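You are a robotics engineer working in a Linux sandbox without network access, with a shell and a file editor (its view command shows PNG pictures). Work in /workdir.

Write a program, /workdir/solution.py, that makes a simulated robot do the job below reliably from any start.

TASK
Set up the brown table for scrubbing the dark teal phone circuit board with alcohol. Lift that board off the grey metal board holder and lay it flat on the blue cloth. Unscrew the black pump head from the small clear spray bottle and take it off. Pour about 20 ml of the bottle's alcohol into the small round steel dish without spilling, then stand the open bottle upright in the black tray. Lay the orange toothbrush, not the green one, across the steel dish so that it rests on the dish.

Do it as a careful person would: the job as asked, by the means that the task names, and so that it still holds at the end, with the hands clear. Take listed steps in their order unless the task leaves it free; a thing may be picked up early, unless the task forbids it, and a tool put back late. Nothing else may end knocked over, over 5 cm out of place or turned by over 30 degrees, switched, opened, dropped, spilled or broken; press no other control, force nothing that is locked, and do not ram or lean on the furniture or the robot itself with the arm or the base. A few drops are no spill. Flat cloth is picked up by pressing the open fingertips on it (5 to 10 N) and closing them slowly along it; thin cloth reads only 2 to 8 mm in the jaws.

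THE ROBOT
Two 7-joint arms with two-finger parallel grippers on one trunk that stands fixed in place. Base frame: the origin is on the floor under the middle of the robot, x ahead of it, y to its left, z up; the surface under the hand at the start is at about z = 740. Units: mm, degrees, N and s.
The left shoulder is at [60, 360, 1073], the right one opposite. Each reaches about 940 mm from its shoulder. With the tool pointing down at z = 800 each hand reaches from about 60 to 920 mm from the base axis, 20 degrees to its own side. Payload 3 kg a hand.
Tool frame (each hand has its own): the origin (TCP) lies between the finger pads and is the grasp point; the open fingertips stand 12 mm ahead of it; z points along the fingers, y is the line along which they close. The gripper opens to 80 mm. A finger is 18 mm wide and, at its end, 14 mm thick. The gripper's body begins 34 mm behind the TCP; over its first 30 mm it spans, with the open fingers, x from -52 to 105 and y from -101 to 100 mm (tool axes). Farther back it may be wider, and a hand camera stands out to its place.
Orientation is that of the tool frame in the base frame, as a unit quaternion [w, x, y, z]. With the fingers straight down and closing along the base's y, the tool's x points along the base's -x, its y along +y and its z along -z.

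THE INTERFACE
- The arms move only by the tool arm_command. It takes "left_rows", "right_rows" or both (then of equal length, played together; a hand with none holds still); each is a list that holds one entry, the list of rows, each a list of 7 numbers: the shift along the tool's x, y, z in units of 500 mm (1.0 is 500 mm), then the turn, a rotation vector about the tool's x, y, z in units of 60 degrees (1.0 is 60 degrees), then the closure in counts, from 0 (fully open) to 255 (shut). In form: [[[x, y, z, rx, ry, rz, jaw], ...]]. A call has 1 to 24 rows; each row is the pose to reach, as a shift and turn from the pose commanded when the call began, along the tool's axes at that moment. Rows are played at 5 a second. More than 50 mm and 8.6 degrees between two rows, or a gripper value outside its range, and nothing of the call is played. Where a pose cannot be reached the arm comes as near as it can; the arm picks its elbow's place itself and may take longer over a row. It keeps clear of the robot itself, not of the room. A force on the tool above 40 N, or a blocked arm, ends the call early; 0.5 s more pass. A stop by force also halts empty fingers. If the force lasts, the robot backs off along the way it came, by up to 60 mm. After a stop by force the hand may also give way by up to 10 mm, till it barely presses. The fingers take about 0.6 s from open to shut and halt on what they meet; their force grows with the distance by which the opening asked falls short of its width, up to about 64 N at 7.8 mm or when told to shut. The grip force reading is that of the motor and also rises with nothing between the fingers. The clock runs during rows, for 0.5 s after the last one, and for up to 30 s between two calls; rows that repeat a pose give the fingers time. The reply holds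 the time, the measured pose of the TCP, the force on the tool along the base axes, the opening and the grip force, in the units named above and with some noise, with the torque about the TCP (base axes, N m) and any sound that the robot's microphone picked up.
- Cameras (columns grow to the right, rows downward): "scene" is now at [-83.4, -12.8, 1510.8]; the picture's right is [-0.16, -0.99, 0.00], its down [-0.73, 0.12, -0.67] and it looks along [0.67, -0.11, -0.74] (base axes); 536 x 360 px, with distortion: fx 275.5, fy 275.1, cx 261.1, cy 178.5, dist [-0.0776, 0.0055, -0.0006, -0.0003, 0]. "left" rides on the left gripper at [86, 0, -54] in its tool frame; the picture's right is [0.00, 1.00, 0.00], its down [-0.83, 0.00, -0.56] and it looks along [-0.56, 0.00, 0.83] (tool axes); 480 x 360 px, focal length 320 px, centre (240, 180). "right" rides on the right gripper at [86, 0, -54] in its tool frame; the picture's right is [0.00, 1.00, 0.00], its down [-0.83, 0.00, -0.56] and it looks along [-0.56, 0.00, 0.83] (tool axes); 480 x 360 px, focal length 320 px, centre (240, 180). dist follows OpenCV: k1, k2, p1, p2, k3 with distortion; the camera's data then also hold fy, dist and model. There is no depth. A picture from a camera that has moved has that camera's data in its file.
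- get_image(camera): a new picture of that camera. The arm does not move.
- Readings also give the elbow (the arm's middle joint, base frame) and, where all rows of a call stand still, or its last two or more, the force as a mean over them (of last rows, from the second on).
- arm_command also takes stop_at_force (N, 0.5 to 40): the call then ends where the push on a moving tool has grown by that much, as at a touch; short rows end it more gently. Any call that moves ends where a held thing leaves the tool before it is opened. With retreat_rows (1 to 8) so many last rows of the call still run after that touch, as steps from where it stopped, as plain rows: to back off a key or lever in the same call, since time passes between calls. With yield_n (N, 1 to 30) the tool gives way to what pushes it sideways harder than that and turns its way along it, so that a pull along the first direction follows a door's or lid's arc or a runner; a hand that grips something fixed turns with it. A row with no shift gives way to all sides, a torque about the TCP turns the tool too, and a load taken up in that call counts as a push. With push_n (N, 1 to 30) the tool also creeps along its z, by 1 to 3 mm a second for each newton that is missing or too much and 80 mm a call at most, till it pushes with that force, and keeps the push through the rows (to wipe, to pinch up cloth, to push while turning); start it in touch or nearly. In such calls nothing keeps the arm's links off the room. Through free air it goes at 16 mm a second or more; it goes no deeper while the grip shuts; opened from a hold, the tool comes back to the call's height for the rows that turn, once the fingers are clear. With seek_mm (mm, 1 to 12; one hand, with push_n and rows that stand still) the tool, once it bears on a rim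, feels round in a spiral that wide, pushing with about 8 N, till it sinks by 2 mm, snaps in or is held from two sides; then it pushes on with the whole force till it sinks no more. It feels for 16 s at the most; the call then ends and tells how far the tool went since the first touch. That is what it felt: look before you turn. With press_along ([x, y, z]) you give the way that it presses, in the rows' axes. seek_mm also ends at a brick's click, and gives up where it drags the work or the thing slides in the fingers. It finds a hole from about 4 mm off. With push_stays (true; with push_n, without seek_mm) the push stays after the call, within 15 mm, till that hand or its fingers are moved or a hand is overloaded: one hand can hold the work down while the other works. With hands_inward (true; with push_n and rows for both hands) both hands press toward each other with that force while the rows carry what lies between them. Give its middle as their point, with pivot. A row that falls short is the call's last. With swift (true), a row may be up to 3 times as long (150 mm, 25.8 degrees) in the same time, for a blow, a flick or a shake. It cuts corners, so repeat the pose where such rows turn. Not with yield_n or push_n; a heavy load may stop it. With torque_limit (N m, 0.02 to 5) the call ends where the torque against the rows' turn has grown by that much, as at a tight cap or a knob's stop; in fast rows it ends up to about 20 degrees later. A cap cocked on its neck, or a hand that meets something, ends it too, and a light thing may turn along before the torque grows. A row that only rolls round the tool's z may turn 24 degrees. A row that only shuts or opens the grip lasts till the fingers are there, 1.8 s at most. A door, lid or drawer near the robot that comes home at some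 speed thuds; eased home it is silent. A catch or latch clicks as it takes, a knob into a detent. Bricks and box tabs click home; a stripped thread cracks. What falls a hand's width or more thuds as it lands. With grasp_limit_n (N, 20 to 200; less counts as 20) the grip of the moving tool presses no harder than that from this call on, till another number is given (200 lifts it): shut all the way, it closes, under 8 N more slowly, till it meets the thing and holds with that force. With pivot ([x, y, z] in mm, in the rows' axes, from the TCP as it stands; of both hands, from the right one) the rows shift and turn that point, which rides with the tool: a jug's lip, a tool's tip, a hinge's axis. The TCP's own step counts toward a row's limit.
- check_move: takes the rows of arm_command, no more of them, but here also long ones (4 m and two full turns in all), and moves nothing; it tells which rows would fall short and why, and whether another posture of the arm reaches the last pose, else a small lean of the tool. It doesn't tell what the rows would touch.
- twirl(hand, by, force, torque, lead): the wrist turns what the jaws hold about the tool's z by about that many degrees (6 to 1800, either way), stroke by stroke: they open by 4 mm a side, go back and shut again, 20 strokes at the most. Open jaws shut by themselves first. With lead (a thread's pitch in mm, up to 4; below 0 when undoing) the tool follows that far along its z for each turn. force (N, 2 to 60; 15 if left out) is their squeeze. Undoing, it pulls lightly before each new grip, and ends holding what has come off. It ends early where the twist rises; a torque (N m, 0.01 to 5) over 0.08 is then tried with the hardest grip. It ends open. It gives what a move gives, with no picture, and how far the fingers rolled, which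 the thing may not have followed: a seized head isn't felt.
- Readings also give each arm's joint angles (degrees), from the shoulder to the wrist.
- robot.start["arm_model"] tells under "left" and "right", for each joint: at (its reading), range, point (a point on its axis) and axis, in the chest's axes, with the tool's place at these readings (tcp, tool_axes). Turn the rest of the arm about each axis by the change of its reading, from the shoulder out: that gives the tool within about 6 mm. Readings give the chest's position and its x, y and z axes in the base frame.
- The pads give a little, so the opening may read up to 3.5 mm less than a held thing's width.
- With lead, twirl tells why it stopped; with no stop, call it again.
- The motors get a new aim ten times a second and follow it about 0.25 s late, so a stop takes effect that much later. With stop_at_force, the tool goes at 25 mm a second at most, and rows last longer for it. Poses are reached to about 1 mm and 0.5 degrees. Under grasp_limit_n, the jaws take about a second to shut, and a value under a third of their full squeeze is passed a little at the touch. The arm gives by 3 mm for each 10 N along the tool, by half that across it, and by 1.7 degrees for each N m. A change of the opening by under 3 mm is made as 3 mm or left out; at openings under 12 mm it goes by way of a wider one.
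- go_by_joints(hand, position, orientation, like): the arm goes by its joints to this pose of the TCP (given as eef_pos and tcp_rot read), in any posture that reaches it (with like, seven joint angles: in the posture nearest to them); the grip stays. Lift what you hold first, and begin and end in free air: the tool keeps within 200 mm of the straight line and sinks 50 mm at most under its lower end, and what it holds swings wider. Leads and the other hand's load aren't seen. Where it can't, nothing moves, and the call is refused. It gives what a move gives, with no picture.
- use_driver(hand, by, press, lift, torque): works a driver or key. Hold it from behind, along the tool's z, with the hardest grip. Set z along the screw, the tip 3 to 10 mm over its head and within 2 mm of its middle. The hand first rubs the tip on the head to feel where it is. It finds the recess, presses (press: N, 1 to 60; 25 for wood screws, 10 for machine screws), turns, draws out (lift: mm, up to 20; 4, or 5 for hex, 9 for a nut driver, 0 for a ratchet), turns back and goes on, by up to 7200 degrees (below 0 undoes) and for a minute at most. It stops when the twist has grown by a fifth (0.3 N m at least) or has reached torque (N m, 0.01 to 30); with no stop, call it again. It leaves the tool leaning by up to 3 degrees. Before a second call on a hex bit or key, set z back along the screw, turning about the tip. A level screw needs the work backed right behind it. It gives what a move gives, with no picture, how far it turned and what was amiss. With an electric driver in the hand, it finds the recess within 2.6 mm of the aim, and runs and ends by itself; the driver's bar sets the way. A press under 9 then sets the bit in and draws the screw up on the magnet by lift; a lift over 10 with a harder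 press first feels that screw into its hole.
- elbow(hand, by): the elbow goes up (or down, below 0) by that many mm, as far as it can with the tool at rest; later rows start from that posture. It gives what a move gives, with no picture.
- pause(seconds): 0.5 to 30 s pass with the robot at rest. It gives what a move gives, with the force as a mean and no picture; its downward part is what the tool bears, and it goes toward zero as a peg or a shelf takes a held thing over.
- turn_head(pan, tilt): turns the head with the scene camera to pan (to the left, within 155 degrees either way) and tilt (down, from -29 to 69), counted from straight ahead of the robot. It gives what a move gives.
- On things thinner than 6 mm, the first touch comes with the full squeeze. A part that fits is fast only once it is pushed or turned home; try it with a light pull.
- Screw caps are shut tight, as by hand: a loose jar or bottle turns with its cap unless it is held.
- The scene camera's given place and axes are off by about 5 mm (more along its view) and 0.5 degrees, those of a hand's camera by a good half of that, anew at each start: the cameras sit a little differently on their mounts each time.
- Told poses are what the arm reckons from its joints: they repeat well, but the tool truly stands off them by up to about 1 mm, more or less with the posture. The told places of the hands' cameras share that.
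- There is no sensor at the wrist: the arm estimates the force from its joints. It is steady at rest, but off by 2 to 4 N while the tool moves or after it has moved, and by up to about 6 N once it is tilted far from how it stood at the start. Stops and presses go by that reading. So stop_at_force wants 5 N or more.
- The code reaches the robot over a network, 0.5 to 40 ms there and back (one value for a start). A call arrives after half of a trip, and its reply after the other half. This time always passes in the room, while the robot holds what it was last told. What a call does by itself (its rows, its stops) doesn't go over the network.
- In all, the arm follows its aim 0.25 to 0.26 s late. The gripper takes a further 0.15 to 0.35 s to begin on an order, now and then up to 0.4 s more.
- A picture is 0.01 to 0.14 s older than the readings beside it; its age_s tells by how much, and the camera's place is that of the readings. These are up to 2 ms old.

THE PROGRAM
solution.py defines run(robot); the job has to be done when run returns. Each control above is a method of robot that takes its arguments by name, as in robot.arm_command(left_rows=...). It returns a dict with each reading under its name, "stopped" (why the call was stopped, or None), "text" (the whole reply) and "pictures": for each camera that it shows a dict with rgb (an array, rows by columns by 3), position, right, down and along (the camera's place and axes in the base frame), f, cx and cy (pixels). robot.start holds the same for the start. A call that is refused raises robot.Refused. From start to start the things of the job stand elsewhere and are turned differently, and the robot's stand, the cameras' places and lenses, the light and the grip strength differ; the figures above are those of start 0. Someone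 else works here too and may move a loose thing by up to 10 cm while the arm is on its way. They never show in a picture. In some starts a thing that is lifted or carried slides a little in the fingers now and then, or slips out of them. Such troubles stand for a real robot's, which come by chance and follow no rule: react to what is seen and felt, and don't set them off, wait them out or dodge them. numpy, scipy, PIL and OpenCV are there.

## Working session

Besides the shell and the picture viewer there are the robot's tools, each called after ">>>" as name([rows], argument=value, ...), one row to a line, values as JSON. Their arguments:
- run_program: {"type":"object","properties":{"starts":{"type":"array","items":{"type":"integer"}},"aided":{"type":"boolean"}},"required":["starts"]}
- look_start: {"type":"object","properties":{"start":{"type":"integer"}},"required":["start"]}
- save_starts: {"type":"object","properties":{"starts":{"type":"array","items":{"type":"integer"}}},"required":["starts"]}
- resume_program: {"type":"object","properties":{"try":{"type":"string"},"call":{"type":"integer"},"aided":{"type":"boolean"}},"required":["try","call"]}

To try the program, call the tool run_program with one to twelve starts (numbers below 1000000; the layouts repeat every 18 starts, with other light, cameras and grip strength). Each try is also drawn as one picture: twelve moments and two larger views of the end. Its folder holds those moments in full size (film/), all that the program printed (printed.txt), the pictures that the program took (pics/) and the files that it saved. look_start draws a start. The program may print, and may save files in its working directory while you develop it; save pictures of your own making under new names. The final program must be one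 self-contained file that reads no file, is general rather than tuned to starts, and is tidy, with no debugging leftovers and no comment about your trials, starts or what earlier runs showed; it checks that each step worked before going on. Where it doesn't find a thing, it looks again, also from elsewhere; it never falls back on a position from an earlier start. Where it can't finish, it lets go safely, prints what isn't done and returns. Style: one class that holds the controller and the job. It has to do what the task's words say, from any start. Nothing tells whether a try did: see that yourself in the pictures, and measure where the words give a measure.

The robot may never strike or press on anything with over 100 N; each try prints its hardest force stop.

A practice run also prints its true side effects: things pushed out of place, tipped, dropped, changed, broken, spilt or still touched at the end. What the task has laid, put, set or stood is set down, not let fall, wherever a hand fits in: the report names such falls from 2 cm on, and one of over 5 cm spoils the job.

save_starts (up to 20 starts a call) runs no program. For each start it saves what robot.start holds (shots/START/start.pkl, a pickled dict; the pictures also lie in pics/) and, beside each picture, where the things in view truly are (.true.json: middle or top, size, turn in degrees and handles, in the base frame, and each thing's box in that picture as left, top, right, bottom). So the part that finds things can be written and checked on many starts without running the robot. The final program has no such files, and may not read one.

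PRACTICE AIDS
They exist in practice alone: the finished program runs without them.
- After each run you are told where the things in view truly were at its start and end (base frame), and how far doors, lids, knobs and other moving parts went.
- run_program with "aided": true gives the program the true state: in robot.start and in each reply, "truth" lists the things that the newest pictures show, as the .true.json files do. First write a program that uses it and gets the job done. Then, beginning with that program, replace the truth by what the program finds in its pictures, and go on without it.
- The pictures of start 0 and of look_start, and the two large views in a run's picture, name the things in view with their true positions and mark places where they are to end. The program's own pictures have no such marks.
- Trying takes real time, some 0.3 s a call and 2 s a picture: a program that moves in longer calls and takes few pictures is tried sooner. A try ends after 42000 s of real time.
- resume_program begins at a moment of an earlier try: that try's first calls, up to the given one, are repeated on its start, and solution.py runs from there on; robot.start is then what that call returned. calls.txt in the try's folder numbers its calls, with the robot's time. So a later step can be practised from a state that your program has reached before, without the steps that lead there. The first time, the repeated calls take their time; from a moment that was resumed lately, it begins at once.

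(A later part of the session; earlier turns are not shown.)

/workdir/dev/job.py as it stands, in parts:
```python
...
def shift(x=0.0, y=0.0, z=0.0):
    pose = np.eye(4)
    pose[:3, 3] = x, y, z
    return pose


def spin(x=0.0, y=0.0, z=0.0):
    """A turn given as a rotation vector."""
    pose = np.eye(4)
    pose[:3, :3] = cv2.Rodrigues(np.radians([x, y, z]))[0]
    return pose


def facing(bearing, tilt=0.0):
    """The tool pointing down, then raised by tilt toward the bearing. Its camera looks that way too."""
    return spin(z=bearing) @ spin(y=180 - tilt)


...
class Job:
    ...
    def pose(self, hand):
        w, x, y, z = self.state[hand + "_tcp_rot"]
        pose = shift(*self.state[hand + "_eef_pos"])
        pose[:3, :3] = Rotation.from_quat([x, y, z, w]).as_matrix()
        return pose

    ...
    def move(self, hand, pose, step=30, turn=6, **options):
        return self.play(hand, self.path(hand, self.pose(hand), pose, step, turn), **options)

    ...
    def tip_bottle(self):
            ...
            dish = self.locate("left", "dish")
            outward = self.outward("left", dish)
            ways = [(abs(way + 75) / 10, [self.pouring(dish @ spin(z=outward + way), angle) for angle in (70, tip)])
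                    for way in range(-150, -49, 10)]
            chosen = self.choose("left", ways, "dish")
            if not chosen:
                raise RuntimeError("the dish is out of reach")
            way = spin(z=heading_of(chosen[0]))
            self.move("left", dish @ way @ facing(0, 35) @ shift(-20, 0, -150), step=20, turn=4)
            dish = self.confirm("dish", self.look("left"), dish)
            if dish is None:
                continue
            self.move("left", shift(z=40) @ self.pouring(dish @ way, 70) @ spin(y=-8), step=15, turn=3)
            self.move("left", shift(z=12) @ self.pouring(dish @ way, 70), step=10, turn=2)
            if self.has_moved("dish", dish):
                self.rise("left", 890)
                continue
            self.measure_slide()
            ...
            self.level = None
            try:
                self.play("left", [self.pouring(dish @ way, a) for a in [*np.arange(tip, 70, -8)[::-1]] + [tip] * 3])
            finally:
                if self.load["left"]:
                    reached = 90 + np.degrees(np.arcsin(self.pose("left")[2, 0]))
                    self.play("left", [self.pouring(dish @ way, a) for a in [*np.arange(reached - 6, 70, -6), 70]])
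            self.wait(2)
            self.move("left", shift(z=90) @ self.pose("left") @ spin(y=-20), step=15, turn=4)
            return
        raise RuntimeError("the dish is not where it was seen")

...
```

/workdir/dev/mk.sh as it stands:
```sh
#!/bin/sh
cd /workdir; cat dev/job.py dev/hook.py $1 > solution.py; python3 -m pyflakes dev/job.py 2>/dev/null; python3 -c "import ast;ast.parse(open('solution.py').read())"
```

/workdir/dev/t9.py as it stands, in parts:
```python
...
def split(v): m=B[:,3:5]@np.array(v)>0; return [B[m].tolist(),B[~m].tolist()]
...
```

```bash
cd /workdir; head -70 runs/037_start19/trace.txt | cut -c1-220; cat runs/037_start19/calls.txt | head -40 | cut -c1-200
```

```text
[1]     l rise [ 518  192 1000] e0.2/0.0 j[ 14  -4   5 135   0  49  19] g80.1 
[6] look 0 scene survey: L[ 390  490 1100] R[ 390 -490 1100]
[12]     l travel [757 -16 962] e0.9/0.4 j[28 57  0 44  0 77 -1] g80.1 
[12] look 1 left locate:cloth L[756 -16 962] R[ 390 -489 1100]
[12]   cloth #1 ok 0.87 at [804 -51 740] err [2, 0, 0]
[14]     l rise [757 -16 987] e0.4/0.0 j[28 58  0 39  0 81 -1] g61.9 
[18]     l travel [571 256 987] e1.3/0.2 j[ 15   1  -4 130   0  48 -18] g61.9 
[18]     l travel [571 256 987] e0.6/0.1 j[ 15   1  -4 129   0  48 -18] g61.9 
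[18] look 2 left locate:board L[571 256 987] R[ 390 -490 1100]
[18]   board #2 ok 0.85 at [621 223 765] err [0, 3, 0]
[22]     l travel [621 229 987] e0.6/0.1 j[ 10   9   0 120  19  49 -92] g61.9 
[24]     l travel [621 229 822] e1.1/0.3 j[   9   27    1  122   28   30 -102] g61.9 
[24] look 3 left approach:board L[620 229 822] R[ 389 -490 1100]
[24]   board #3 ok 0.82 at [620 221 765] err [0, 1, 0]
[25]     l travel [620 227 786] e0.8/0.2 j[   8   32    3  120   29   26 -105] g61.9 
[27]     l lower [620 227 772] e0.4/0.2 j[   8   34    4  120   30   25 -105] g61.9 
[30]     l pick [620 227 796] e0.3/0.4 j[   8   30    3  121   28   28 -103] g49.4 
[31]     l carry [620 227 794] e0.9/0.0 j[   8   31    3  121   28   28 -103] g49.4 
[34]     l travel [789 -46 795] e0.7/0.3 j[ 32  73  -8  45  20  49 -40] g49.4 
[35]     l travel [789 -46 794] e1.0/0.3 j[ 31  73  -8  44  20  50 -40] g49.4 
[35]     l carry [789 -46 794] e1.1/0.3 j[ 32  73  -8  44  20  49 -40] g49.4 
[35] look 4 left deliver:cloth L[790 -47 795] R[ 390 -490 1100]
[35]   cloth #4 ok 0.62 at [808 -60 740] err [6, -9, 0]
[40]     l lower [789 -46 758] e0.5/0.4 j[ 30  80  -7  37  19  50 -39] g49.4 
[43]     l set_down [781 -33 816] e1.9/0.2 j[ 33  65  -9  57  23  46 -43] g62.4 
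[45]     l rise [780 -33 974] e2.0/0.0 j[ 33  52 -10  56  19  59 -39] g62.4 
[46]     l travel [762  -2 975] e0.4/0.3 j[ 33  57 -14  45  12  78 -35] g62.4 
[47]     l travel [762  -2 974] e1.3/0.5 j[ 33  58 -14  41  12  80 -35] g62.4 
[47] look 5 left locate:board L[763  -2 974] R[ 389 -490 1100]
[47]   board #5 ok 0.80 at [793 -51 744] err [0, 1, -2]
[49]     l travel [754 -23 974] e0.9/0.5 j[ 36  59 -17  42  14  80  -4] g62.4 
[50]     l travel [754 -23 962] e0.5/0.2 j[ 36  59 -17  44  14  78  -5] g62.4 
[50] look 6 left locate:cloth L[753 -23 962] R[ 390 -490 1099]
[50]   cloth #6 ok 0.89 at [804 -51 740] err [2, -1, 0]
[51]     l rise [ 753  -23 1000] e0.2/0.1 j[ 35  60 -16  36  14  84  -4] g62.4 
[55] look 7 scene survey: L[ 389  490 1100] R[ 389 -490 1100]
[58]     r travel [ 600 -489  962] e0.5/0.0 j[-17   9   3 124   0  46 -12] g80.1 
[58] look 8 right locate:tray L[ 390  489 1100] R[ 600 -489  962]
[58]   tray #8 ok 0.97 at [ 650 -495  740] err [0, -1, 0]
[63]     r travel [ 544 -122  962] e0.7/0.1 j[  5   7  20 127  -3  46  28] g60.1 
[64]     r travel [ 544 -122  962] e1.1/0.0 j[  5   7  20 127  -3  46  28] g60.1 
[64] look 9 right locate:bottle L[ 390  489 1100] R[ 544 -122  963]
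[64]   bottle #9 ok 0.95 at [ 599 -129  740] err [0, -1, 0]
[65]     r travel [ 599 -129  963] e0.4/0.3 j[  6  14  17 117  -5  49  37] g60.1 
[66]     r travel [ 599 -129  903] e0.2/0.6 j[  9  19  13 119  -6  41  37] g60.1 
[66] look 10 right approach:bottle L[ 389  489 1100] R[ 599 -129  902]
[66]   bottle #10 ok 0.97 at [ 600 -128  740] err [0, 0, 0]
[67]     r travel [ 600 -128  863] e0.8/0.3 j[ 10  24  12 119  -8  37  39] g60.1 
[67] look 11 right approach:bottle L[ 389  489 1100] R[ 599 -129  862]
[67]   bottle #11 ok 0.92 at [ 599 -128  740] err [0, 0, 0]
[68]     r travel [ 599 -128  857] e0.3/0.3 j[ 10  25  12 119  -8  36  39] g60.1 
[69]     r lower [ 599 -128  843] e0.4/0.4 j[ 11  26  11 119  -9  34  40] g60.1 
[74]     r pick [ 599 -128  868] e0.4/0.0 j[ 10  23  12 119  -8  37  39] g23.9 
[75]     r rise [ 599 -128  950] e0.7/0.2 j[  9  15  13 118  -5  47  37] g23.9 
[76]     r travel [560 -30 949] e0.7/0.4 j[ 17  17  17 115  -6  48  47] g23.9 
[77]     r travel [560 -30 950] e0.7/0.2 j[ 17  17  17 114  -6  48  47] g23.9 
[81]     l travel [ 560  300 1000] e0.8/0.2 j[   0    0   -2  132   37   55 -114] g62.4 
[83]     l read_level [586 117 946] e1.6/0.5 j[   2   20    7  119   69   67 -136] g62.4 
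[84] look 12 left read_level: L[585 118 947] R[559 -29 950]
[84]   foot [-0.8 -0.5] true [0. 0. 0.]
[84]   level 55.5
[85]     l read_level [586 117 940] e0.5/0.3 j[   2   21    7  119   68   67 -136] g62.4 
[87] look 13 left read_level: L[586 117 939] R[559 -29 950]
[87]   foot [-0.3 -0.2] true [0. 0. 0.]
[87]   level 55.75
[87]     r pass_left [559 -29 950] e0.4/0.0 j[ 17  17  17 115  -6  48  47] g23.9 
[90]     l pass_left [582  98 885] e0.5/0.2 j[  -3   40   10  112   81   86 -151] g62.4 
[92]     l pass_left [560 -30 885] e1.0/0.6 j[   4   42   17  110   90   75 -151] g62.4 
[96]     l hold_upright [560 -30 885] e0.5/0.3 j[   4   42   17  110   91   76 -152] g36.4 
[96] look 14 left measure_slide: L[560 -29 884] R[559 -29 950]
1 1.3 s arm_command
2 3.1 s go_by_joints
3 4.8 s go_by_joints
4 6.0 s turn_head
5 6.0 s get_image
6 10.8 s go_by_joints
7 11.7 s arm_command
8 11.7 s get_image
9 13.3 s arm_command
10 14.5 s arm_command
11 17.5 s arm_command
12 18.2 s arm_command
13 18.2 s get_image
14 21.6 s arm_command
15 23.9 s arm_command
16 23.9 s get_image
17 24.9 s arm_command
18 26.6 s arm_command
19 28.7 s arm_command
20 30.2 s arm_command
21 31.1 s arm_command
22 34.0 s arm_command
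23 34.7 s arm_command
24 35.4 s arm_command
25 35.4 s get_image
26 39.5 s arm_command
27 41.1 s arm_command
28 42.6 s arm_command
29 44.7 s arm_command
30 45.9 s arm_command
31 46.6 s arm_command
32 46.6 s get_image
33 48.8 s arm_command
34 49.6 s arm_command
35 49.6 s get_image
36 50.6 s arm_command
37 54.6 s go_by_joints
38 54.6 s get_image
39 57.4 s go_by_joints
40 58.3 s arm_command
```

```bash
cd /workdir; sed -n 70,200p runs/037_start19/trace.txt | grep -v "^\[[0-9]*\] look" | cut -c1-160 | head -70
```

```text
[96]   slide 38.0 -> 38.0 true 36.8
[97]     l hold_upright [560 -30 885] e0.6/0.3 j[   4   42   17  110   91   76 -152] g36.4 
[98]     r unscrew [560 -30 950] e0.5/0.1 j[ 17  17  17 115  -6  48  47] g54.1 
[140]     r unscrew [559 -30 955] e1.0/0.2 j[ -21   29   58  114  -30   53 -206] g23.9 
[143]     r rise [ 560  -30 1040] e0.8/0.0 j[ -33   32   76  108  -34   66 -203] g43.9 
[143]     l hold_upright [560 -30 885] e0.5/0.2 j[   4   42   17  110   91   76 -152] g36.4 
[143]   slide 38.0 -> 38.0 true 37.4
[144]     l hold_upright [560 -30 885] e1.2/0.3 j[   4   42   17  110   91   75 -152] g36.4 
[156]     r draw_head [ 560 -230 1030] e0.5/0.5 j[-40  -4  54 127   3  55  71] g43.9 
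[161]     r draw_head [ 586 -177  955] e1.6/0.4 j[-46  43  48 117  58  74  40] g43.9 
[163]     r draw_head [560 -30 955] e2.0/0.1 j[-35  46  55 119  69  59  36] g43.9 
[167]     r draw_head [560 -30 970] e0.7/0.1 j[-36  44  56 119  69  59  37] g24.2 
[169]     r draw_head [ 560  -30 1085] e0.5/0.5 j[-45  31  67 120  74  64  47] g24.2 
[171]     r draw_head [ 580 -148 1085] e1.0/0.2 j[-56  28  62 120  66  77  49] g24.2 
[174]     l open_bottle [540 230 915] e1.2/0.3 j[ -15   32    6  120   70   96 -153] g36.1 
[182]     r travel [ 580 -220 1085] e0.9/0.3 j[-58  -6  71 118   7  63   9] g24.2 
[184]     r travel [ 580 -220  910] e0.6/0.3 j[-42  22  57 128 -28  42  34] g24.2 
[186]     r travel [ 580 -220  783] e1.1/0.3 j[-27  37  39 125 -45  32  46] g24.2 
[189]     r lower [ 580 -220  753] e0.9/0.2 j[-25  42  36 123 -50  30  49] g24.2 
[192]     r set_down [ 580 -219  813] e1.1/0.0 j[-30  34  43 126 -42  34  43] g37.2 
[194]     r rise [ 580 -220 1000] e0.3/0.0 j[-54   9  70 125 -11  52  23] g37.2 
[195]     r park [ 580 -250  999] e0.9/0.2 j[-60   7  73 126  -8  51  17] g37.2 
[201]     l tip_bottle [540 230 914] e0.6/0.2 j[   1    9    4  133   46   50 -129] g36.1 
[202]     l rise [540 230 932] e0.3/0.1 j[   1    6    4  133   45   52 -127] g36.1 
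[204]     l travel [646 212 932] e1.2/0.2 j[   4   22    2  111   42   57 -121] g36.1 
[204]     l travel [646 212 932] e1.0/0.3 j[   4   22    1  111   41   57 -121] g36.1 
[204]   dish #16 ok 0.94 at [620  80 740] err [1, 2, 0]
[211]     l tip_bottle [688  97 874] e0.5/0.5 j[  12   61    9   50   10   98 -148] g36.1 
[211]   dish #17 ok 0.95 at [622  78 740] err [2, 0, 0]
[213]     l tip_bottle [712 100 816] e1.0/0.5 j[  13   65    7   50    7   87 -149] g36.1 
[214]     l tip_bottle [712 100 788] e1.1/0.3 j[  14   60    6   64    5   72 -150] g36.1 
[214]   dish #18 ok 0.96 at [626  88 740] err [6, 10, 0]
[214]   slide 38.0 -> 38.0 true 37.5
[215]     l tip_bottle [712 100 776] e1.3/0.3 j[  14   61    6   64    5   71 -150] g36.1 
[217]     l pour [713 100 773] e1.4/0.3 j[  22   50   -1   87    0   41 -144] g36.1 
[218]     l pour [712 100 776] e0.8/0.3 j[  15   61    5   64    6   71 -150] g36.1 
[222]     l tip_bottle [712 100 867] e30.3/6.7 j[  13   76   10   27    7  104 -148] g36.1 
[224]     l rise [711 101 885] e1.0/0.2 j[  12   72   12   28    6  107 -146] g36.1 
[230]     l hold_upright [560 -30 885] e1.4/0.4 j[   6   29   26  115   57   35 -119] g36.1 
[233]     l hold_upright [560 -30 885] e0.7/0.3 j[ -13   49   37  110   80   64 -151] g36.1 
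[233]   slide 38.0 -> 38.0 true 37.4
[234]     l hold_upright [560 -30 885] e0.6/0.3 j[ -13   48   37  110   80   64 -151] g36.1 
[238]     r travel [ 520 -260 1030] e0.1/0.3 j[ 11 -10   0 136   0  53 -17] g56.2 
[241]     r pass_right [ 554  -59 1016] e0.5/0.2 j[ 22   3   5 127  32  37 -76] g56.2 
[243]     r pass_right [560 -30 923] e0.5/0.2 j[ 23  15   8 126  38  26 -81] g56.2 
[249]     l pass_right [584 107 884] e0.5/0.0 j[ -22   45   30  112   71   76 -149] g64.2 
[250]     r travel [560 -30 923] e1.0/0.2 j[ 23  15   8 126  38  26 -81] g36.9 
[252]     l read_level [586 117 933] e1.1/0.2 j[ -16   24   28  119   62   60 -134] g64.2 
[253]   foot [-0.3  0. ] true [0. 0. 0.]
[253]   level 34.25
[254]     l read_level [586 117 926] e0.8/0.1 j[ -16   25   28  119   62   60 -135] g64.2 
[255]   foot [-0.3 -0.2] true [0. 0. 0.]
[255]   level 34.75
[257]     l rise [ 585  117 1000] e1.1/0.2 j[ -17   16   28  119   62   65 -128] g64.2 
[258]     l park [586 250 999] e0.8/0.2 j[ -26   15   21  119   55   77 -133] g64.2 
[263]     r carry [559 -30 868] e0.8/0.2 j[ 21  22  11 125  43  20 -87] g36.9 
[267]     r travel [ 650 -496  868] e0.8/0.3 j[ -13   35   -5   97   21   68 -148] g36.9 
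[267]     r travel [ 650 -496  868] e1.0/0.3 j[ -13   35   -5   97   21   68 -148] g36.9 
[268]     r carry [ 650 -496  853] e0.5/0.5 j[ -13   36   -4   97   21   66 -149] g36.9 
[268]   tray #23 ok 0.98 at [ 650 -492  740] err [-1, 3, 0]
[272]     r lower [ 650 -496  817] e2.9/0.2 j[ -13   39   -4   97   22   63 -150] g36.9 touch
[275]     r set_down [ 662 -517  874] e1.0/0.0 j[ -15   37   -4   92   20   70 -149] g49.9 
[275]   open bottle #24 ok 0.98 at [ 654 -501  744] err [4, -6, 0]
[277]     r rise [ 661 -518 1000] e1.0/0.1 j[ -16   28   -4   87   18   83 -144] g49.9 
[286]     r travel [562  81 962] e1.0/0.3 j[40 27  0 96  0 56 42] g49.9 
[286]   dish #26 ok 0.92 at [619  80 740] err [0, 1, 0]
[293]     r travel [ 650 -283  961] e0.9/0.3 j[ 16  15  -8 115   3  49   5] g33.8 
[294]     r travel [ 650 -283  962] e0.8/0.2 j[ 16  15  -9 115   3  49   5] g33.8 
[294]   brush #27 ok 0.96 at [ 702 -287  740] err [0, 0, 0]
[297]     r travel [ 697 -293  962] e0.7/0.2 j[  7  22  -2 104   1  52 -46] g33.8 
```

```bash
cd /workdir; python - <<'E'
p='dev/job.py'
s=open(p).read()
a='''            self.move("left", dish @ way @ facing(0, 35) @ shift(-20, 0, -150), step=20, turn=4)
'''
b='''            view = dish @ way @ facing(0, 35) @ shift(-20, 0, -150)
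            self.move("left", view, step=20, turn=4)
'''
assert s.count(a)==1
s=s.replace(a,b)
a='''            self.move("left", shift(z=90) @ self.pose("left") @ spin(y=-20), step=15, turn=4)
'''
b='''            self.move("left", view, step=15, turn=4)
'''
assert s.count(a)==1
s=s.replace(a,b)
open(p,'w').write(s)
E
cp dev/job.py solution.py; python -c "import ast;ast.parse(open('solution.py').read());import solution"; cat dev/mk.sh; cat dev/hook.py
```

```text
#!/bin/sh
cd /workdir; cat dev/job.py dev/hook.py $1 > solution.py; python3 -m pyflakes dev/job.py 2>/dev/null; python3 -c "import ast;ast.parse(open('solution.py').read())"


# ---- development hook
import pickle, sys, time
_NAME={'board':'phone mainboard','cloth':'microfibre cloth','bottle':'small spray bottle','open bottle':'small spray bottle','dish':'steel parts dish','tray':'black board tray','brush':'toothbrush','pump head':'spray pump head'}
_DZ={'board':.5,'cloth':3,'bottle':52,'open bottle':52,'dish':9,'tray':4,'brush':8,'pump head':60}
class Dev(Job):
    def __init__(s,robot):
        s.truth={}; s.log=[]; s.lines=[]; s.tag=''; s.rel={}; s.seen={}; s.worst={}; s.trace=[]; super().__init__(robot)
    def __setattr__(s,k,v):
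        object.__setattr__(s,k,v)
        if k=='state':
            s.trace.append({a:b for a,b in v.items() if a not in('pictures','truth','arm_model')})
            st=v.get('stopped')
            if st and 'as much as was asked' not in st and 'come off' not in st: s.say('STOP '+st[:150],True)
    def say(s,t,loud=False):
        t=f"[{s.state['t']:.0f}] {t}"; s.lines.append(t)
        if loud: print(t)
    def tp(s,n):
        t=s.truth.get(_NAME[n])
        if t: return shift(*t.get('centre',t.get('top')))@spin(z=t.get('yaw') or 0)@shift(z=-_DZ[n])
    def look(s,camera):
        real=s.robot; box={}
        class P:
            def get_image(_,camera): box['r']=real.get_image(camera=camera); return box['r']
        s.robot=P()
        try: pic=super().look(camera)
        finally: s.robot=real
        for t in box['r'].get('truth') or []:
            if t['name']=='toothbrush' and t['centre'][0]>780 and t['centre'][1]>200: continue
            s.truth[t['name']]=t
            for n in ('board','bottle','pump head','brush','dish','tray','cloth'):
                if _NAME[n]!=t['name']: continue
                c=np.array(t.get('centre',t.get('top')),float); h=[h for h,l in s.load.items() if l and l.name==n]
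                if h:
                    d=apply(s.load[h[0]].grasp@inv(s.pose(h[0])),c)-[0,0,_DZ[n]]; s.seen.pop(n,None)
                    o=s.rel.get((n,h[0]),np.zeros(3))
                    if norm(d-o)>3: s.rel[n,h[0]]=d; s.say(f"inhand {n} {h[0]} off {np.round(d).astype(int).tolist()} tilt {t.get('tilt')}",True)
                elif n!='pump head':
                    if n in s.seen and norm(c-s.seen[n])>4: s.say(f"MOVED {n} {np.int_(c-s.seen[n]).tolist()}",True)
                    s.seen[n]=c
        f=sys._getframe(1); s.tag=f.f_code.co_name+':'+str(f.f_locals.get('name',''))
        s.log.append(dict(tag=s.tag,cam=camera,pic=box['r']['pictures'][camera],state=s.trace[-1],truth=dict(s.truth),load={h:l and tuple(l) for h,l in s.load.items()}))
        s.say(f"look {len(s.log)-1} {camera} {s.tag} L{np.int_(s.pose('left')[:3,3])} R{np.int_(s.pose('right')[:3,3])}")
        return pic
    def accept(s,name,fits):
        r=Job.accept(name,fits); t=s.tp(name); txt='none'
        if fits:
            txt=f"{fits[0][0]:.2f} at {np.int_(fits[0][1][:3,3])}"
            if t is not None: txt+=f" err {np.round((fits[0][1]-t)[:3,3]).astype(int).tolist()}"
            if r is not None: s.worst[name]=min(s.worst.get(name,1),fits[0][0])
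        bad=r is None or (t is not None and s.log[-1]['cam']!='scene' and norm((r-t)[:2,3])>(22 if name in('cloth','tray','open bottle') or name=='brush' and t[2,3]>748 else 5.5))
        s.say(f"  {name} #{len(s.log)-1} {'ok' if r is not None else 'REJ'} {txt}",bad); return r
    def find_foot(s,p):
        r=super().find_foot(p); t=s.tp('bottle')
        s.say(f"  foot {None if r is None else np.round((inv(STATION)@r)[1:3,3],1)} true {None if t is None else np.round((inv(STATION)@t)[:3,3],1)}",r is None); return r
    def find_surface(s,p,f,h):
        r=super().find_surface(p,f,h); s.say(f"  level {r}",r is None); return r
    def play(s,hand,poses,**o):
        n=sys._getframe(1).f_code.co_name
        try: return super().play(hand,poses,**o)
        finally:
            m=inv(poses[-1])@s.pose(hand); s.say(f"    {hand[0]} {sys._getframe(2).f_code.co_name} {np.int_(poses[-1][:3,3])} e{norm(m[:3,3]):.1f}/{norm(turn_of(m)):.1f} j{np.int_(s.state[hand+'_joint angles'])} g{s.gap(hand)} {'touch' if s.state['stopped'] else ''}")
            if n=='tip_bottle' and len(poses)>2 and np.allclose(poses[-1],poses[-2]):
                s.tips=getattr(s,'tips',[])+[round(90+float(np.degrees(np.arcsin(s.pose('left')[2,0]))),1)]
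    def measure_slide(s):
        a=s.load['left'].grasp[2,3]; super().measure_slide(); b=s.load['left'].grasp[2,3]; t=s.tp('bottle')
        c=s.truth.get(_NAME['bottle']); t=None if c is None else round(52-apply(inv(s.pose('left')@inv(shift(z=-38)@BODY_GRASP)),c['centre'])[2],1)
        s.say(f"  slide {a} -> {b} true {t}",a!=b or (t is not None and abs(t-b)>4))
    def set_down(s,hand,pose):
        n=s.load[hand].name; r=super().set_down(hand,pose); s.seen.pop(n,None); return r
    def run(s):
        try: super().run()
        finally:
            print('# t',s.state['t'],'levels',s.full_level,s.level,'tips',getattr(s,'tips',None),'least',{k[:4]:round(float(v),2) for k,v in s.worst.items()})
            open('trace.txt','w').write('\n'.join(s.lines)+'\n')
            if s.log: s.log[0]['start']=s.robot.start
            pickle.dump(s.log,open('log.pkl','wb')); pickle.dump(s.trace,open('states.pkl','wb'))
def run(robot):
    Dev(robot).run()
```

>>> run_program(starts=[100,101,102,103,104,105])

```text
start 100: the program ran to its end; ended at 329 s after 187 calls; force stops 0; side effects: none; picture: runs/038_start100/film.png
truly, at the start (base frame, mm): phone mainboard middle [536.0, 300.0, 766.0], turned -90.0 degrees; microfibre cloth middle [753.0, -2.0, 743.0], its own corners [[655.0, 91.0, 743.0], [659.0, -95.0, 743.0], [845.0, -92.0, 743.0], [841.0, 93.0, 743.0]], 100% lying open; small spray bottle middle [515.0, -50.0, 792.0], turned -90.0 degrees; steel parts dish middle [394.0, -83.0, 749.0], turned -3.0 degrees; black board tray top [568.0, -417.0, 744.0], turned -77.0 degrees; toothbrush middle [560.0, -202.0, 748.0], turned -41.0 degrees; right holder jaw middle [536.0, 271.0, 757.0], slid to 0.0 (shut -4.0, open 16.0); spray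 pump head middle [515.0, -50.0, 800.0], turned -90.0 degrees; chip clamp lever middle [484.0, 283.0, 757.0], turned to 0.0 degrees (shut 0.0, open 80.0); circuit board holder middle [516.0, 300.0, 752.0], turned -90.0 degrees; left holder jaw middle [536.0, 329.0, 757.0], slid to 0.0 (shut -4.0, open 16.0); holder screw knob middle [536.0, 343.0, 751.0], turned to 0.0 degrees (shut -480.0, open 1920.0); chip clamp slider middle [488.0, 345.0, 757.0], slid to 0.0 (shut 0.0, open 20.0); board tray middle [568.0, -417.0, 747.0], turned -77.0 degrees; cleaner lid middle [809.0, -490.0, 856.0], turned to -0.0 degrees (shut 0.0, open 105.0); flat precision screwdriver middle [806.0, 144.0, 746.0], turned 14.0 degrees
truly, at the end (base frame, mm): phone mainboard middle [756.0, -3.0, 747.0], turned -59.0 degrees; microfibre cloth middle [752.0, -1.0, 743.0], its own corners [[656.0, 91.0, 743.0], [658.0, -94.0, 743.0], [842.0, -89.0, 743.0], [841.0, 94.0, 743.0]], 100% lying open; small spray bottle middle [568.0, -418.0, 796.0], turned -91.0 degrees; steel parts dish middle [394.0, -85.0, 749.0], turned -2.0 degrees; black board tray top [568.0, -417.0, 744.0], turned -77.0 degrees; toothbrush middle [395.0, -86.0, 761.0], turned -89.0 degrees; board tray middle [568.0, -417.0, 747.0], turned -77.0 degrees; holder screw knob middle [538.0, 342.0, 751.0], turned to 0.0 degrees (shut -480.0, open 1920.0); left holder jaw middle [539.0, 329.0, 757.0], slid to 0.0 (shut -4.0, open 16.0); circuit board holder middle [518.0, 300.0, 752.0], turned -90.0 degrees; right holder jaw middle [538.0, 270.0, 757.0], slid to -0.0 (shut -4.0, open 16.0)
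truly, parts that move: right holder jaw slides from -4 (shut) to 16 (open) mm: 0 at the start, 0 to 0 on the way, -0 at the end; chip clamp lever turns from 0 (shut) to 80 (open) degrees: 0 at the start, 0 to 0 on the way, 0 at the end; left holder jaw slides from -4 (shut) to 16 (open) mm: 0 at the start, 0 to 0 on the way, 0 at the end; holder screw knob turns from -480 (shut) to 1920 (open) degrees: 0 at the start, 0 to 0 on the way, 0 at the end; chip clamp slider slides from 0 (shut) to 20 (open) mm: 0 at the start, 0 to 0 on the way, 0 at the end; cleaner lid turns from 0 (shut) to 105 (open) degrees: -0 at the start, -0 to -0 on the way, -0 at the end; cleaner start button slides from 0 (shut) to 2 (open) mm: -0 at the start, -0 to -0 on the way, -0 at the end; spray button slides from 0 (shut) to 4 (open) mm: -0 at the start, -0 to -0 on the way, -0 at the end
About 20 ml are poured.
Done.

start 101: the program ran to its end; ended at 332 s after 184 calls; force stops 0; side effects: none; picture: runs/038_start101/film.png
truly, at the start (base frame, mm): phone mainboard middle [571.0, 236.0, 766.0], turned -90.0 degrees; microfibre cloth middle [753.0, -2.0, 743.0], its own corners [[655.0, 91.0, 743.0], [659.0, -95.0, 743.0], [845.0, -92.0, 743.0], [841.0, 93.0, 743.0]], 100% lying open; small spray bottle middle [550.0, -114.0, 792.0], turned -90.0 degrees; steel parts dish middle [414.0, 19.0, 749.0], turned -23.0 degrees; black board tray top [828.0, -214.0, 744.0], turned 169.0 degrees; toothbrush middle [520.0, -358.0, 748.0], turned -74.0 degrees; spray button middle [550.0, -114.0, 865.0], slid to -0.0 (shut 0.0, open 4.0); spray pump head middle [550.0, -114.0, 800.0], turned -90.0 degrees; right holder jaw middle [571.0, 207.0, 757.0], slid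 to 0.0 (shut -4.0, open 16.0); chip clamp lever middle [519.0, 219.0, 757.0], turned to 0.0 degrees (shut 0.0, open 80.0); left holder jaw middle [571.0, 265.0, 757.0], slid to 0.0 (shut -4.0, open 16.0); circuit board holder middle [551.0, 236.0, 752.0], turned -90.0 degrees; chip clamp slider middle [523.0, 281.0, 757.0], slid to 0.0 (shut 0.0, open 20.0); holder screw knob middle [571.0, 279.0, 751.0], turned to 0.0 degrees (shut -480.0, open 1920.0); cleaner lid middle [809.0, -490.0, 856.0], turned to -0.0 degrees (shut 0.0, open 105.0); flat precision screwdriver middle [806.0, 144.0, 746.0], turned 14.0 degrees
truly, at the end (base frame, mm): phone mainboard middle [756.0, -3.0, 747.0], turned -59.0 degrees; microfibre cloth middle [753.0, -2.0, 743.0], its own corners [[657.0, 90.0, 743.0], [659.0, -95.0, 743.0], [844.0, -91.0, 743.0], [842.0, 94.0, 743.0]], 100% lying open; small spray bottle middle [829.0, -216.0, 796.0], turned -88.0 degrees; steel parts dish middle [414.0, 19.0, 749.0], turned -23.0 degrees; black board tray top [828.0, -214.0, 744.0], turned 169.0 degrees; toothbrush middle [415.0, 16.0, 761.0], turned -74.0 degrees; holder screw knob middle [571.0, 279.0, 751.0], turned to 0.0 degrees (shut -480.0, open 1920.0); left holder jaw middle [571.0, 265.0, 757.0], slid to 0.0 (shut -4.0, open 16.0)
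truly, parts that move: spray button slides from 0 (shut) to 4 (open) mm: -0 at the start, -0 to -0 on the way, -0 at the end; right holder jaw slides from -4 (shut) to 16 (open) mm: 0 at the start, 0 to 0 on the way, 0 at the end; chip clamp lever turns from 0 (shut) to 80 (open) degrees: 0 at the start, 0 to 0 on the way, 0 at the end; left holder jaw slides from -4 (shut) to 16 (open) mm: 0 at the start, 0 to 0 on the way, 0 at the end; chip clamp slider slides from 0 (shut) to 20 (open) mm: 0 at the start, 0 to 0 on the way, 0 at the end; holder screw knob turns from -480 (shut) to 1920 (open) degrees: 0 at the start, 0 to 0 on the way, 0 at the end; cleaner lid turns from 0 (shut) to 105 (open) degrees: -0 at the start, -0 to -0 on the way, -0 at the end; cleaner start button slides from 0 (shut) to 2 (open) mm: -0 at the start, -0 to -0 on the way, -0 at the end
About 20 ml are poured.
Done.

start 102: the program ran to its end; ended at 329 s after 186 calls; force stops 0; side effects: none; picture: runs/038_start102/film.png
truly, at the start (base frame, mm): phone mainboard middle [621.0, 295.0, 766.0], turned -90.0 degrees; microfibre cloth middle [803.0, 48.0, 743.0], its own corners [[705.0, 141.0, 743.0], [709.0, -45.0, 743.0], [895.0, -42.0, 743.0], [891.0, 144.0, 743.0]], 100% lying open; small spray bottle middle [600.0, -55.0, 792.0], turned -90.0 degrees; steel parts dish middle [457.0, -22.0, 749.0], turned 137.0 degrees; black board tray top [907.0, -223.0, 744.0], turned -82.0 degrees; toothbrush middle [662.0, -187.0, 748.0], turned -21.0 degrees; spray button middle [600.0, -55.0, 865.0], slid to -0.0 (shut 0.0, open 4.0); spray pump head middle [600.0, -55.0, 800.0], turned -90.0 degrees; chip clamp lever middle [569.0, 278.0, 757.0], turned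 to 0.0 degrees (shut 0.0, open 80.0); right holder jaw middle [621.0, 266.0, 757.0], slid to 0.0 (shut -4.0, open 16.0); circuit board holder middle [601.0, 295.0, 752.0], turned -90.0 degrees; chip clamp slider middle [573.0, 341.0, 757.0], slid to 0.0 (shut 0.0, open 20.0); left holder jaw middle [621.0, 324.0, 757.0], slid to 0.0 (shut -4.0, open 16.0); holder screw knob middle [621.0, 338.0, 751.0], turned to 0.0 degrees (shut -480.0, open 1920.0); cleaner lid middle [859.0, -440.0, 856.0], turned to -0.0 degrees (shut 0.0, open 105.0); cleaner start button middle [793.0, -501.0, 780.0], slid to -0.0 (shut 0.0, open 2.0)
truly, at the end (base frame, mm): phone mainboard middle [808.0, 48.0, 747.0], turned -59.0 degrees; microfibre cloth middle [802.0, 48.0, 743.0], its own corners [[706.0, 140.0, 743.0], [708.0, -45.0, 743.0], [894.0, -41.0, 743.0], [891.0, 143.0, 743.0]], 100% lying open; small spray bottle middle [910.0, -202.0, 796.0], turned -128.0 degrees; steel parts dish middle [457.0, -22.0, 749.0], turned 136.0 degrees; black board tray top [907.0, -223.0, 744.0], turned -82.0 degrees; toothbrush middle [457.0, -24.0, 761.0], turned -90.0 degrees; spray button middle [540.0, -300.0, 753.0], slid to -0.0 (shut 0.0, open 4.0); spray pump head middle [605.0, -301.0, 753.0], turned -90.0 degrees; holder screw knob middle [621.0, 338.0, 751.0], turned to 0.0 degrees (shut -480.0, open 1920.0); left holder jaw middle [621.0, 324.0, 757.0], slid to 0.0 (shut -4.0, open 16.0)
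truly, parts that move: spray button slides from 0 (shut) to 4 (open) mm: -0 at the start, -0 to -0 on the way, -0 at the end; chip clamp lever turns from 0 (shut) to 80 (open) degrees: 0 at the start, 0 to 0 on the way, 0 at the end; right holder jaw slides from -4 (shut) to 16 (open) mm: 0 at the start, 0 to 0 on the way, -0 at the end; chip clamp slider slides from 0 (shut) to 20 (open) mm: 0 at the start, 0 to 0 on the way, 0 at the end; left holder jaw slides from -4 (shut) to 16 (open) mm: 0 at the start, 0 to 0 on the way, 0 at the end; holder screw knob turns from -480 (shut) to 1920 (open) degrees: 0 at the start, 0 to 0 on the way, 0 at the end; cleaner lid turns from 0 (shut) to 105 (open) degrees: -0 at the start, -0 to -0 on the way, -0 at the end; cleaner start button slides from 0 (shut) to 2 (open) mm: -0 at the start, -0 to -0 on the way, -0 at the end
About 21 ml are poured.
Done.

start 103: the program ran to its end; ended at 328 s after 194 calls; force stops 0; side effects: none; picture: runs/038_start103/film.png
truly, at the start (base frame, mm): phone mainboard middle [571.0, 306.0, 766.0], turned -90.0 degrees; microfibre cloth middle [753.0, 48.0, 743.0], its own corners [[655.0, 141.0, 743.0], [659.0, -45.0, 743.0], [845.0, -42.0, 743.0], [841.0, 144.0, 743.0]], 100% lying open; small spray bottle middle [550.0, -44.0, 792.0], turned -90.0 degrees; steel parts dish middle [401.0, 56.0, 749.0], turned 45.0 degrees; black board tray top [807.0, -162.0, 744.0], turned -169.0 degrees; toothbrush middle [503.0, -182.0, 748.0], turned 39.0 degrees; spray pump head middle [550.0, -44.0, 800.0], turned -90.0 degrees; right holder jaw middle [571.0, 277.0, 757.0], slid to 0.0 (shut -4.0, open 16.0); chip clamp lever middle [519.0, 289.0, 757.0],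 turned to 0.0 degrees (shut 0.0, open 80.0); left holder jaw middle [571.0, 335.0, 757.0], slid to 0.0 (shut -4.0, open 16.0); circuit board holder middle [551.0, 306.0, 752.0], turned -90.0 degrees; chip clamp slider middle [523.0, 352.0, 757.0], slid to 0.0 (shut 0.0, open 20.0); holder screw knob middle [571.0, 349.0, 751.0], turned to 0.0 degrees (shut -480.0, open 1920.0); cleaner lid middle [809.0, -440.0, 856.0], turned to -0.0 degrees (shut 0.0, open 105.0); board tray middle [807.0, -162.0, 747.0], turned -169.0 degrees; ultrasonic cleaner middle [810.0, -440.0, 796.0], turned -90.0 degrees
truly, at the end (base frame, mm): phone mainboard middle [744.0, 48.0, 747.0], turned -60.0 degrees; microfibre cloth middle [752.0, 48.0, 743.0], its own corners [[655.0, 140.0, 743.0], [658.0, -45.0, 743.0], [844.0, -41.0, 743.0], [841.0, 143.0, 743.0]], 100% lying open; small spray bottle middle [809.0, -162.0, 796.0], turned -96.0 degrees; steel parts dish middle [401.0, 57.0, 749.0], turned 45.0 degrees; black board tray top [807.0, -162.0, 744.0], turned -169.0 degrees; toothbrush middle [401.0, 63.0, 761.0], turned 90.0 degrees; holder screw knob middle [571.0, 349.0, 751.0], turned to -0.0 degrees (shut -480.0, open 1920.0); left holder jaw middle [571.0, 335.0, 757.0], slid to -0.0 (shut -4.0, open 16.0); circuit board holder middle [550.0, 306.0, 752.0], turned -90.0 degrees; spray button middle [560.0, -299.0, 753.0], slid to -0.0 (shut 0.0, open 4.0); spray pump head middle [624.0, -298.0, 753.0], turned -89.0 degrees; right holder jaw middle [571.0, 277.0, 757.0], slid to -0.0 (shut -4.0, open 16.0)
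truly, parts that move: right holder jaw slides from -4 (shut) to 16 (open) mm: 0 at the start, 0 to 0 on the way, -0 at the end; chip clamp lever turns from 0 (shut) to 80 (open) degrees: 0 at the start, 0 to 0 on the way, 0 at the end; left holder jaw slides from -4 (shut) to 16 (open) mm: 0 at the start, 0 to 0 on the way, -0 at the end; chip clamp slider slides from 0 (shut) to 20 (open) mm: 0 at the start, 0 to 0 on the way, 0 at the end; holder screw knob turns from -480 (shut) to 1920 (open) degrees: 0 at the start, 0 to 0 on the way, -0 at the end; cleaner lid turns from 0 (shut) to 105 (open) degrees: -0 at the start, -0 to -0 on the way, -0 at the end; spray button slides from 0 (shut) to 4 (open) mm: -0 at the start, -0 to -0 on the way, -0 at the end; cleaner start button slides from 0 (shut) to 2 (open) mm: -0 at the start, -0 to -0 on the way, -0 at the end
About 20 ml are poured.
Done.

start 104: the program ran to its end; ended at 324 s after 184 calls; force stops 0; side effects: none; picture: runs/038_start104/film.png
truly, at the start (base frame, mm): phone mainboard middle [571.0, 300.0, 766.0], turned -90.0 degrees; microfibre cloth middle [753.0, 48.0, 743.0], its own corners [[655.0, 141.0, 743.0], [659.0, -45.0, 743.0], [845.0, -42.0, 743.0], [841.0, 144.0, 743.0]], 100% lying open; small spray bottle middle [550.0, -50.0, 792.0], turned -90.0 degrees; steel parts dish middle [401.0, 268.0, 749.0], turned -106.0 degrees; black board tray top [858.0, -182.0, 744.0], turned 22.0 degrees; toothbrush middle [661.0, -272.0, 748.0], turned -106.0 degrees; right holder jaw middle [571.0, 271.0, 757.0], slid to 0.0 (shut -4.0, open 16.0); left holder jaw middle [571.0, 329.0, 757.0], slid to 0.0 (shut -4.0, open 16.0); circuit board holder middle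 [551.0, 300.0, 752.0], turned -90.0 degrees; holder screw knob middle [571.0, 343.0, 751.0], turned to 0.0 degrees (shut -480.0, open 1920.0); chip clamp slider middle [523.0, 346.0, 757.0], slid to 0.0 (shut 0.0, open 20.0); spray pump head middle [550.0, -50.0, 800.0], turned -90.0 degrees; flat precision screwdriver middle [806.0, 194.0, 746.0], turned 14.0 degrees; cross precision screwdriver middle [821.0, 240.0, 746.0], turned -6.0 degrees; cotton swab middle [776.0, 368.0, 742.0], turned -96.0 degrees; cotton swab middle [738.0, 430.0, 742.0], turned -138.0 degrees
truly, at the end (base frame, mm): phone mainboard middle [755.0, 47.0, 747.0], turned -59.0 degrees; microfibre cloth middle [754.0, 49.0, 743.0], its own corners [[658.0, 139.0, 743.0], [659.0, -44.0, 743.0], [844.0, -41.0, 743.0], [843.0, 144.0, 743.0]], 100% lying open; small spray bottle middle [860.0, -183.0, 796.0], turned -85.0 degrees; steel parts dish middle [401.0, 268.0, 749.0], turned -105.0 degrees; black board tray top [858.0, -182.0, 744.0], turned 22.0 degrees; toothbrush middle [402.0, 258.0, 761.0], turned -89.0 degrees; holder screw knob middle [571.0, 343.0, 751.0], turned to 0.0 degrees (shut -480.0, open 1920.0); left holder jaw middle [571.0, 329.0, 757.0], slid to 0.0 (shut -4.0, open 16.0); circuit board holder middle [551.0, 300.0, 752.0], turned -90.0 degrees; right holder jaw middle [571.0, 271.0, 757.0], slid to 0.0 (shut -4.0, open 16.0)
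truly, parts that move: right holder jaw slides from -4 (shut) to 16 (open) mm: 0 at the start, 0 to 0 on the way, 0 at the end; left holder jaw slides from -4 (shut) to 16 (open) mm: 0 at the start, 0 to 0 on the way, 0 at the end; holder screw knob turns from -480 (shut) to 1920 (open) degrees: 0 at the start, 0 to 0 on the way, 0 at the end; chip clamp slider slides from 0 (shut) to 20 (open) mm: 0 at the start, 0 to 0 on the way, 0 at the end; cleaner lid turns from 0 (shut) to 105 (open) degrees: -0 at the start, -0 to -0 on the way, -0 at the end; chip clamp lever turns from 0 (shut) to 80 (open) degrees: 0 at the start, 0 to 0 on the way, 0 at the end; spray button slides from 0 (shut) to 4 (open) mm: -0 at the start, -0 to -0 on the way, -0 at the end; stencil tin lid turns from 0 (shut) to 110 (open) degrees: -0 at the start, -0 to -0 on the way, -0 at the end
About 19 ml are poured.
Done.

start 105: the program ran to its end; ended at 320 s after 186 calls; force stops 0; side effects: none; picture: runs/038_start105/film.png
truly, at the start (base frame, mm): phone mainboard middle [571.0, 266.0, 766.0], turned -90.0 degrees; microfibre cloth middle [753.0, -2.0, 743.0], its own corners [[655.0, 91.0, 743.0], [659.0, -95.0, 743.0], [845.0, -92.0, 743.0], [841.0, 94.0, 743.0]], 100% lying open; small spray bottle middle [550.0, -84.0, 792.0], turned -90.0 degrees; steel parts dish middle [597.0, 16.0, 749.0], turned -3.0 degrees; black board tray top [572.0, -404.0, 744.0], turned 72.0 degrees; toothbrush middle [415.0, -344.0, 748.0], turned 103.0 degrees; spray pump head middle [550.0, -84.0, 800.0], turned -90.0 degrees; right holder jaw middle [571.0, 237.0, 757.0], slid to 0.0 (shut -4.0, open 16.0); chip clamp lever middle [519.0, 249.0, 757.0], turned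 to 0.0 degrees (shut 0.0, open 80.0); circuit board holder middle [551.0, 266.0, 752.0], turned -90.0 degrees; board tray middle [572.0, -404.0, 747.0], turned 72.0 degrees; left holder jaw middle [571.0, 295.0, 757.0], slid to 0.0 (shut -4.0, open 16.0); holder screw knob middle [571.0, 309.0, 751.0], turned to 0.0 degrees (shut -480.0, open 1920.0); chip clamp slider middle [523.0, 312.0, 757.0], slid to 0.0 (shut 0.0, open 20.0); flat precision screwdriver middle [806.0, 144.0, 746.0], turned 14.0 degrees; cross precision screwdriver middle [821.0, 190.0, 746.0], turned -6.0 degrees
truly, at the end (base frame, mm): phone mainboard middle [755.0, -3.0, 747.0], turned -59.0 degrees; microfibre cloth middle [753.0, -2.0, 743.0], its own corners [[656.0, 90.0, 743.0], [659.0, -95.0, 743.0], [844.0, -91.0, 743.0], [841.0, 94.0, 743.0]], 100% lying open; small spray bottle middle [574.0, -406.0, 796.0], turned -93.0 degrees; steel parts dish middle [597.0, 17.0, 749.0], turned -2.0 degrees; black board tray top [572.0, -404.0, 744.0], turned 73.0 degrees; toothbrush middle [595.0, 32.0, 761.0], turned 104.0 degrees; board tray middle [572.0, -404.0, 747.0], turned 73.0 degrees; holder screw knob middle [571.0, 309.0, 751.0], turned to -0.0 degrees (shut -480.0, open 1920.0); left holder jaw middle [571.0, 295.0, 757.0], slid to -0.0 (shut -4.0, open 16.0); circuit board holder middle [551.0, 266.0, 752.0], turned -90.0 degrees
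truly, parts that move: right holder jaw slides from -4 (shut) to 16 (open) mm: 0 at the start, 0 to 0 on the way, -0 at the end; chip clamp lever turns from 0 (shut) to 80 (open) degrees: 0 at the start, 0 to 0 on the way, 0 at the end; left holder jaw slides from -4 (shut) to 16 (open) mm: 0 at the start, 0 to 0 on the way, -0 at the end; holder screw knob turns from -480 (shut) to 1920 (open) degrees: 0 at the start, 0 to 0 on the way, -0 at the end; chip clamp slider slides from 0 (shut) to 20 (open) mm: 0 at the start, 0 to 0 on the way, 0 at the end; cleaner lid turns from 0 (shut) to 105 (open) degrees: -0 at the start, -0 to -0 on the way, -0 at the end; spray button slides from 0 (shut) to 4 (open) mm: -0 at the start, -0 to -0 on the way, -0 at the end
About 19 ml are poured.
Done.
```

View /workdir/runs/038_start100/film.png

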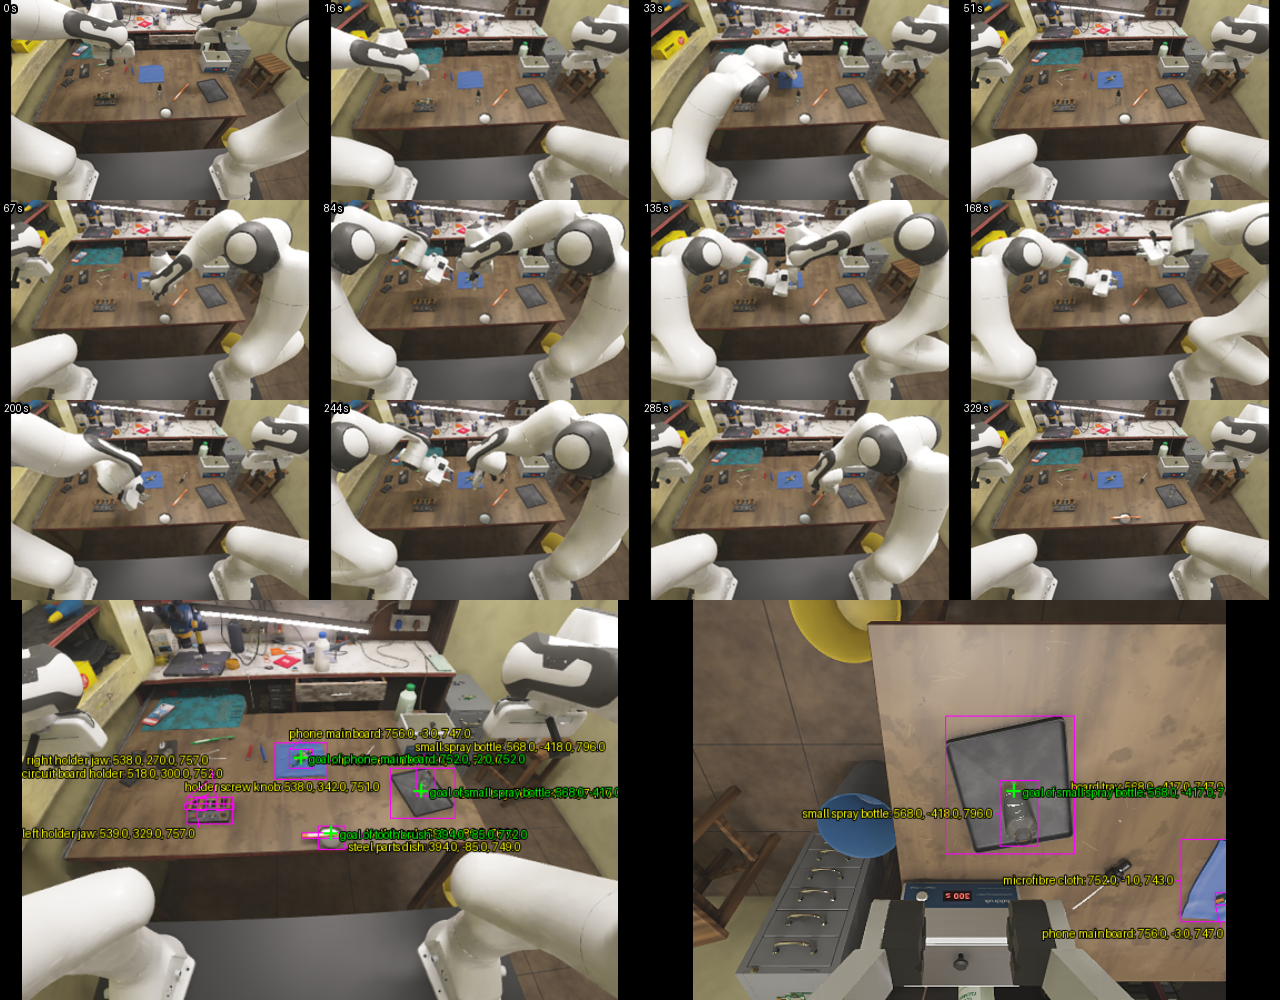

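```bash
cd /workdir; ls runs/038_start100 runs/038_start100/film runs/038_start100/pics
```

```text
runs/038_start100:
calls.txt
film
film.png
pics
printed.txt
solution.py

runs/038_start100/film:
00_0s.png
01_16s.png
02_33s.png
03_51s.png
04_67s.png
05_84s.png
06_135s.png
07_168s.png
08_200s.png
09_244s.png
10_285s.png
11_329s.png

runs/038_start100/pics:
000_left.json
000_left.png
000_right.json
000_right.png
000_scene.json
000_scene.png
004_scene.json
004_scene.png
008_left.json
008_left.png
014_left.json
014_left.png
018_left.json
018_left.png
029_left.json
029_left.png
038_left.json
038_left.png
040_left.json
040_left.png
044_scene.json
044_scene.png
048_right.json
048_right.png
053_right.json
053_right.png
056_right.json
056_right.png
058_right.json
058_right.png
073_left.json
073_left.png
077_left.json
077_left.png
086_left.json
086_left.png
096_left.json
096_left.png
127_left.json
127_left.png
129_left.json
129_left.png
132_scene.json
132_scene.png
133_left.json
133_left.png
135_left.json
135_left.png
145_left.json
145_left.png
159_left.json
159_left.png
163_left.json
163_left.png
171_right.json
171_right.png
177_right.json
177_right.png
180_scene.json
180_scene.png
183_right.json
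183_right.png
187_right.json
187_right.png
191_right.json
191_right.png
193_right.json
193_right.png
202_scene.json
202_scene.png
213_right.json
213_right.png
214_right.json
214_right.png
```

```bash
cd /workdir; cat > dev/ends.py <<'E'
import sys,glob,json,numpy as np,cv2
def crop(p,w,h,cx=None,cy=None,size=(240,180)):
    im=cv2.imread(p); H,W=im.shape[:2]; cx=cx or W//2; cy=cy or H//2
    return cv2.resize(im[max(cy-h//2,0):cy+h//2,max(cx-w//2,0):cx+w//2],size,interpolation=cv2.INTER_AREA)
rows=[]
for d in sys.argv[2:]:
    L=sorted(glob.glob(d+'/pics/*_left.png')); R=sorted(glob.glob(d+'/pics/*_right.png')); S=sorted(glob.glob(d+'/pics/*_scene.png'))
    n=lambda p:int(p.split('/')[-1][:3])
    pos=lambda p:np.array(json.load(open(p[:-3]+'json'))['position'])
    along=lambda p:np.array(json.load(open(p[:-3]+'json'))['along'])
    lev=[p for p in L if abs(pos(p)[0]-590)<25 and 90<pos(p)[1]<200 and pos(p)[2]>950 and n(p)>50 and along(p)[2]>-0.95]
    board=[p for p in L if n(p)<n(R[1])][-1]
    surv=[p for p in S if n(p)>n(lev[-1])][0] if lev else S[-1]
    bot=[p for p in R if n(p)<n(surv)][-1]
    t=[crop(board,320,240),crop(lev[0],320,240),crop(lev[-1],320,240),crop(bot,480,360),crop(R[-1],320,240)]
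    row=np.hstack(t); cv2.putText(row,d.split('start')[-1],(4,18),0,.6,(0,255,255),2); rows.append(row)
cv2.imwrite(sys.argv[1],np.vstack(rows))
E
python dev/ends.py pics/ends_a.png runs/038_start10[0-5]
```

```text
Traceback (most recent call last):
  File "/workdir/dev/ends.py", line 15, in <module>
    t=[crop(board,320,240),crop(lev[0],320,240),crop(lev[-1],320,240),crop(bot,480,360),crop(R[-1],320,240)]
                                ~~~^^^
IndexError: list index out of range
```

View /workdir/pics/ends_a.png

```text
The path /workdir/pics/ends_a.png does not exist. Please provide a valid path.
```

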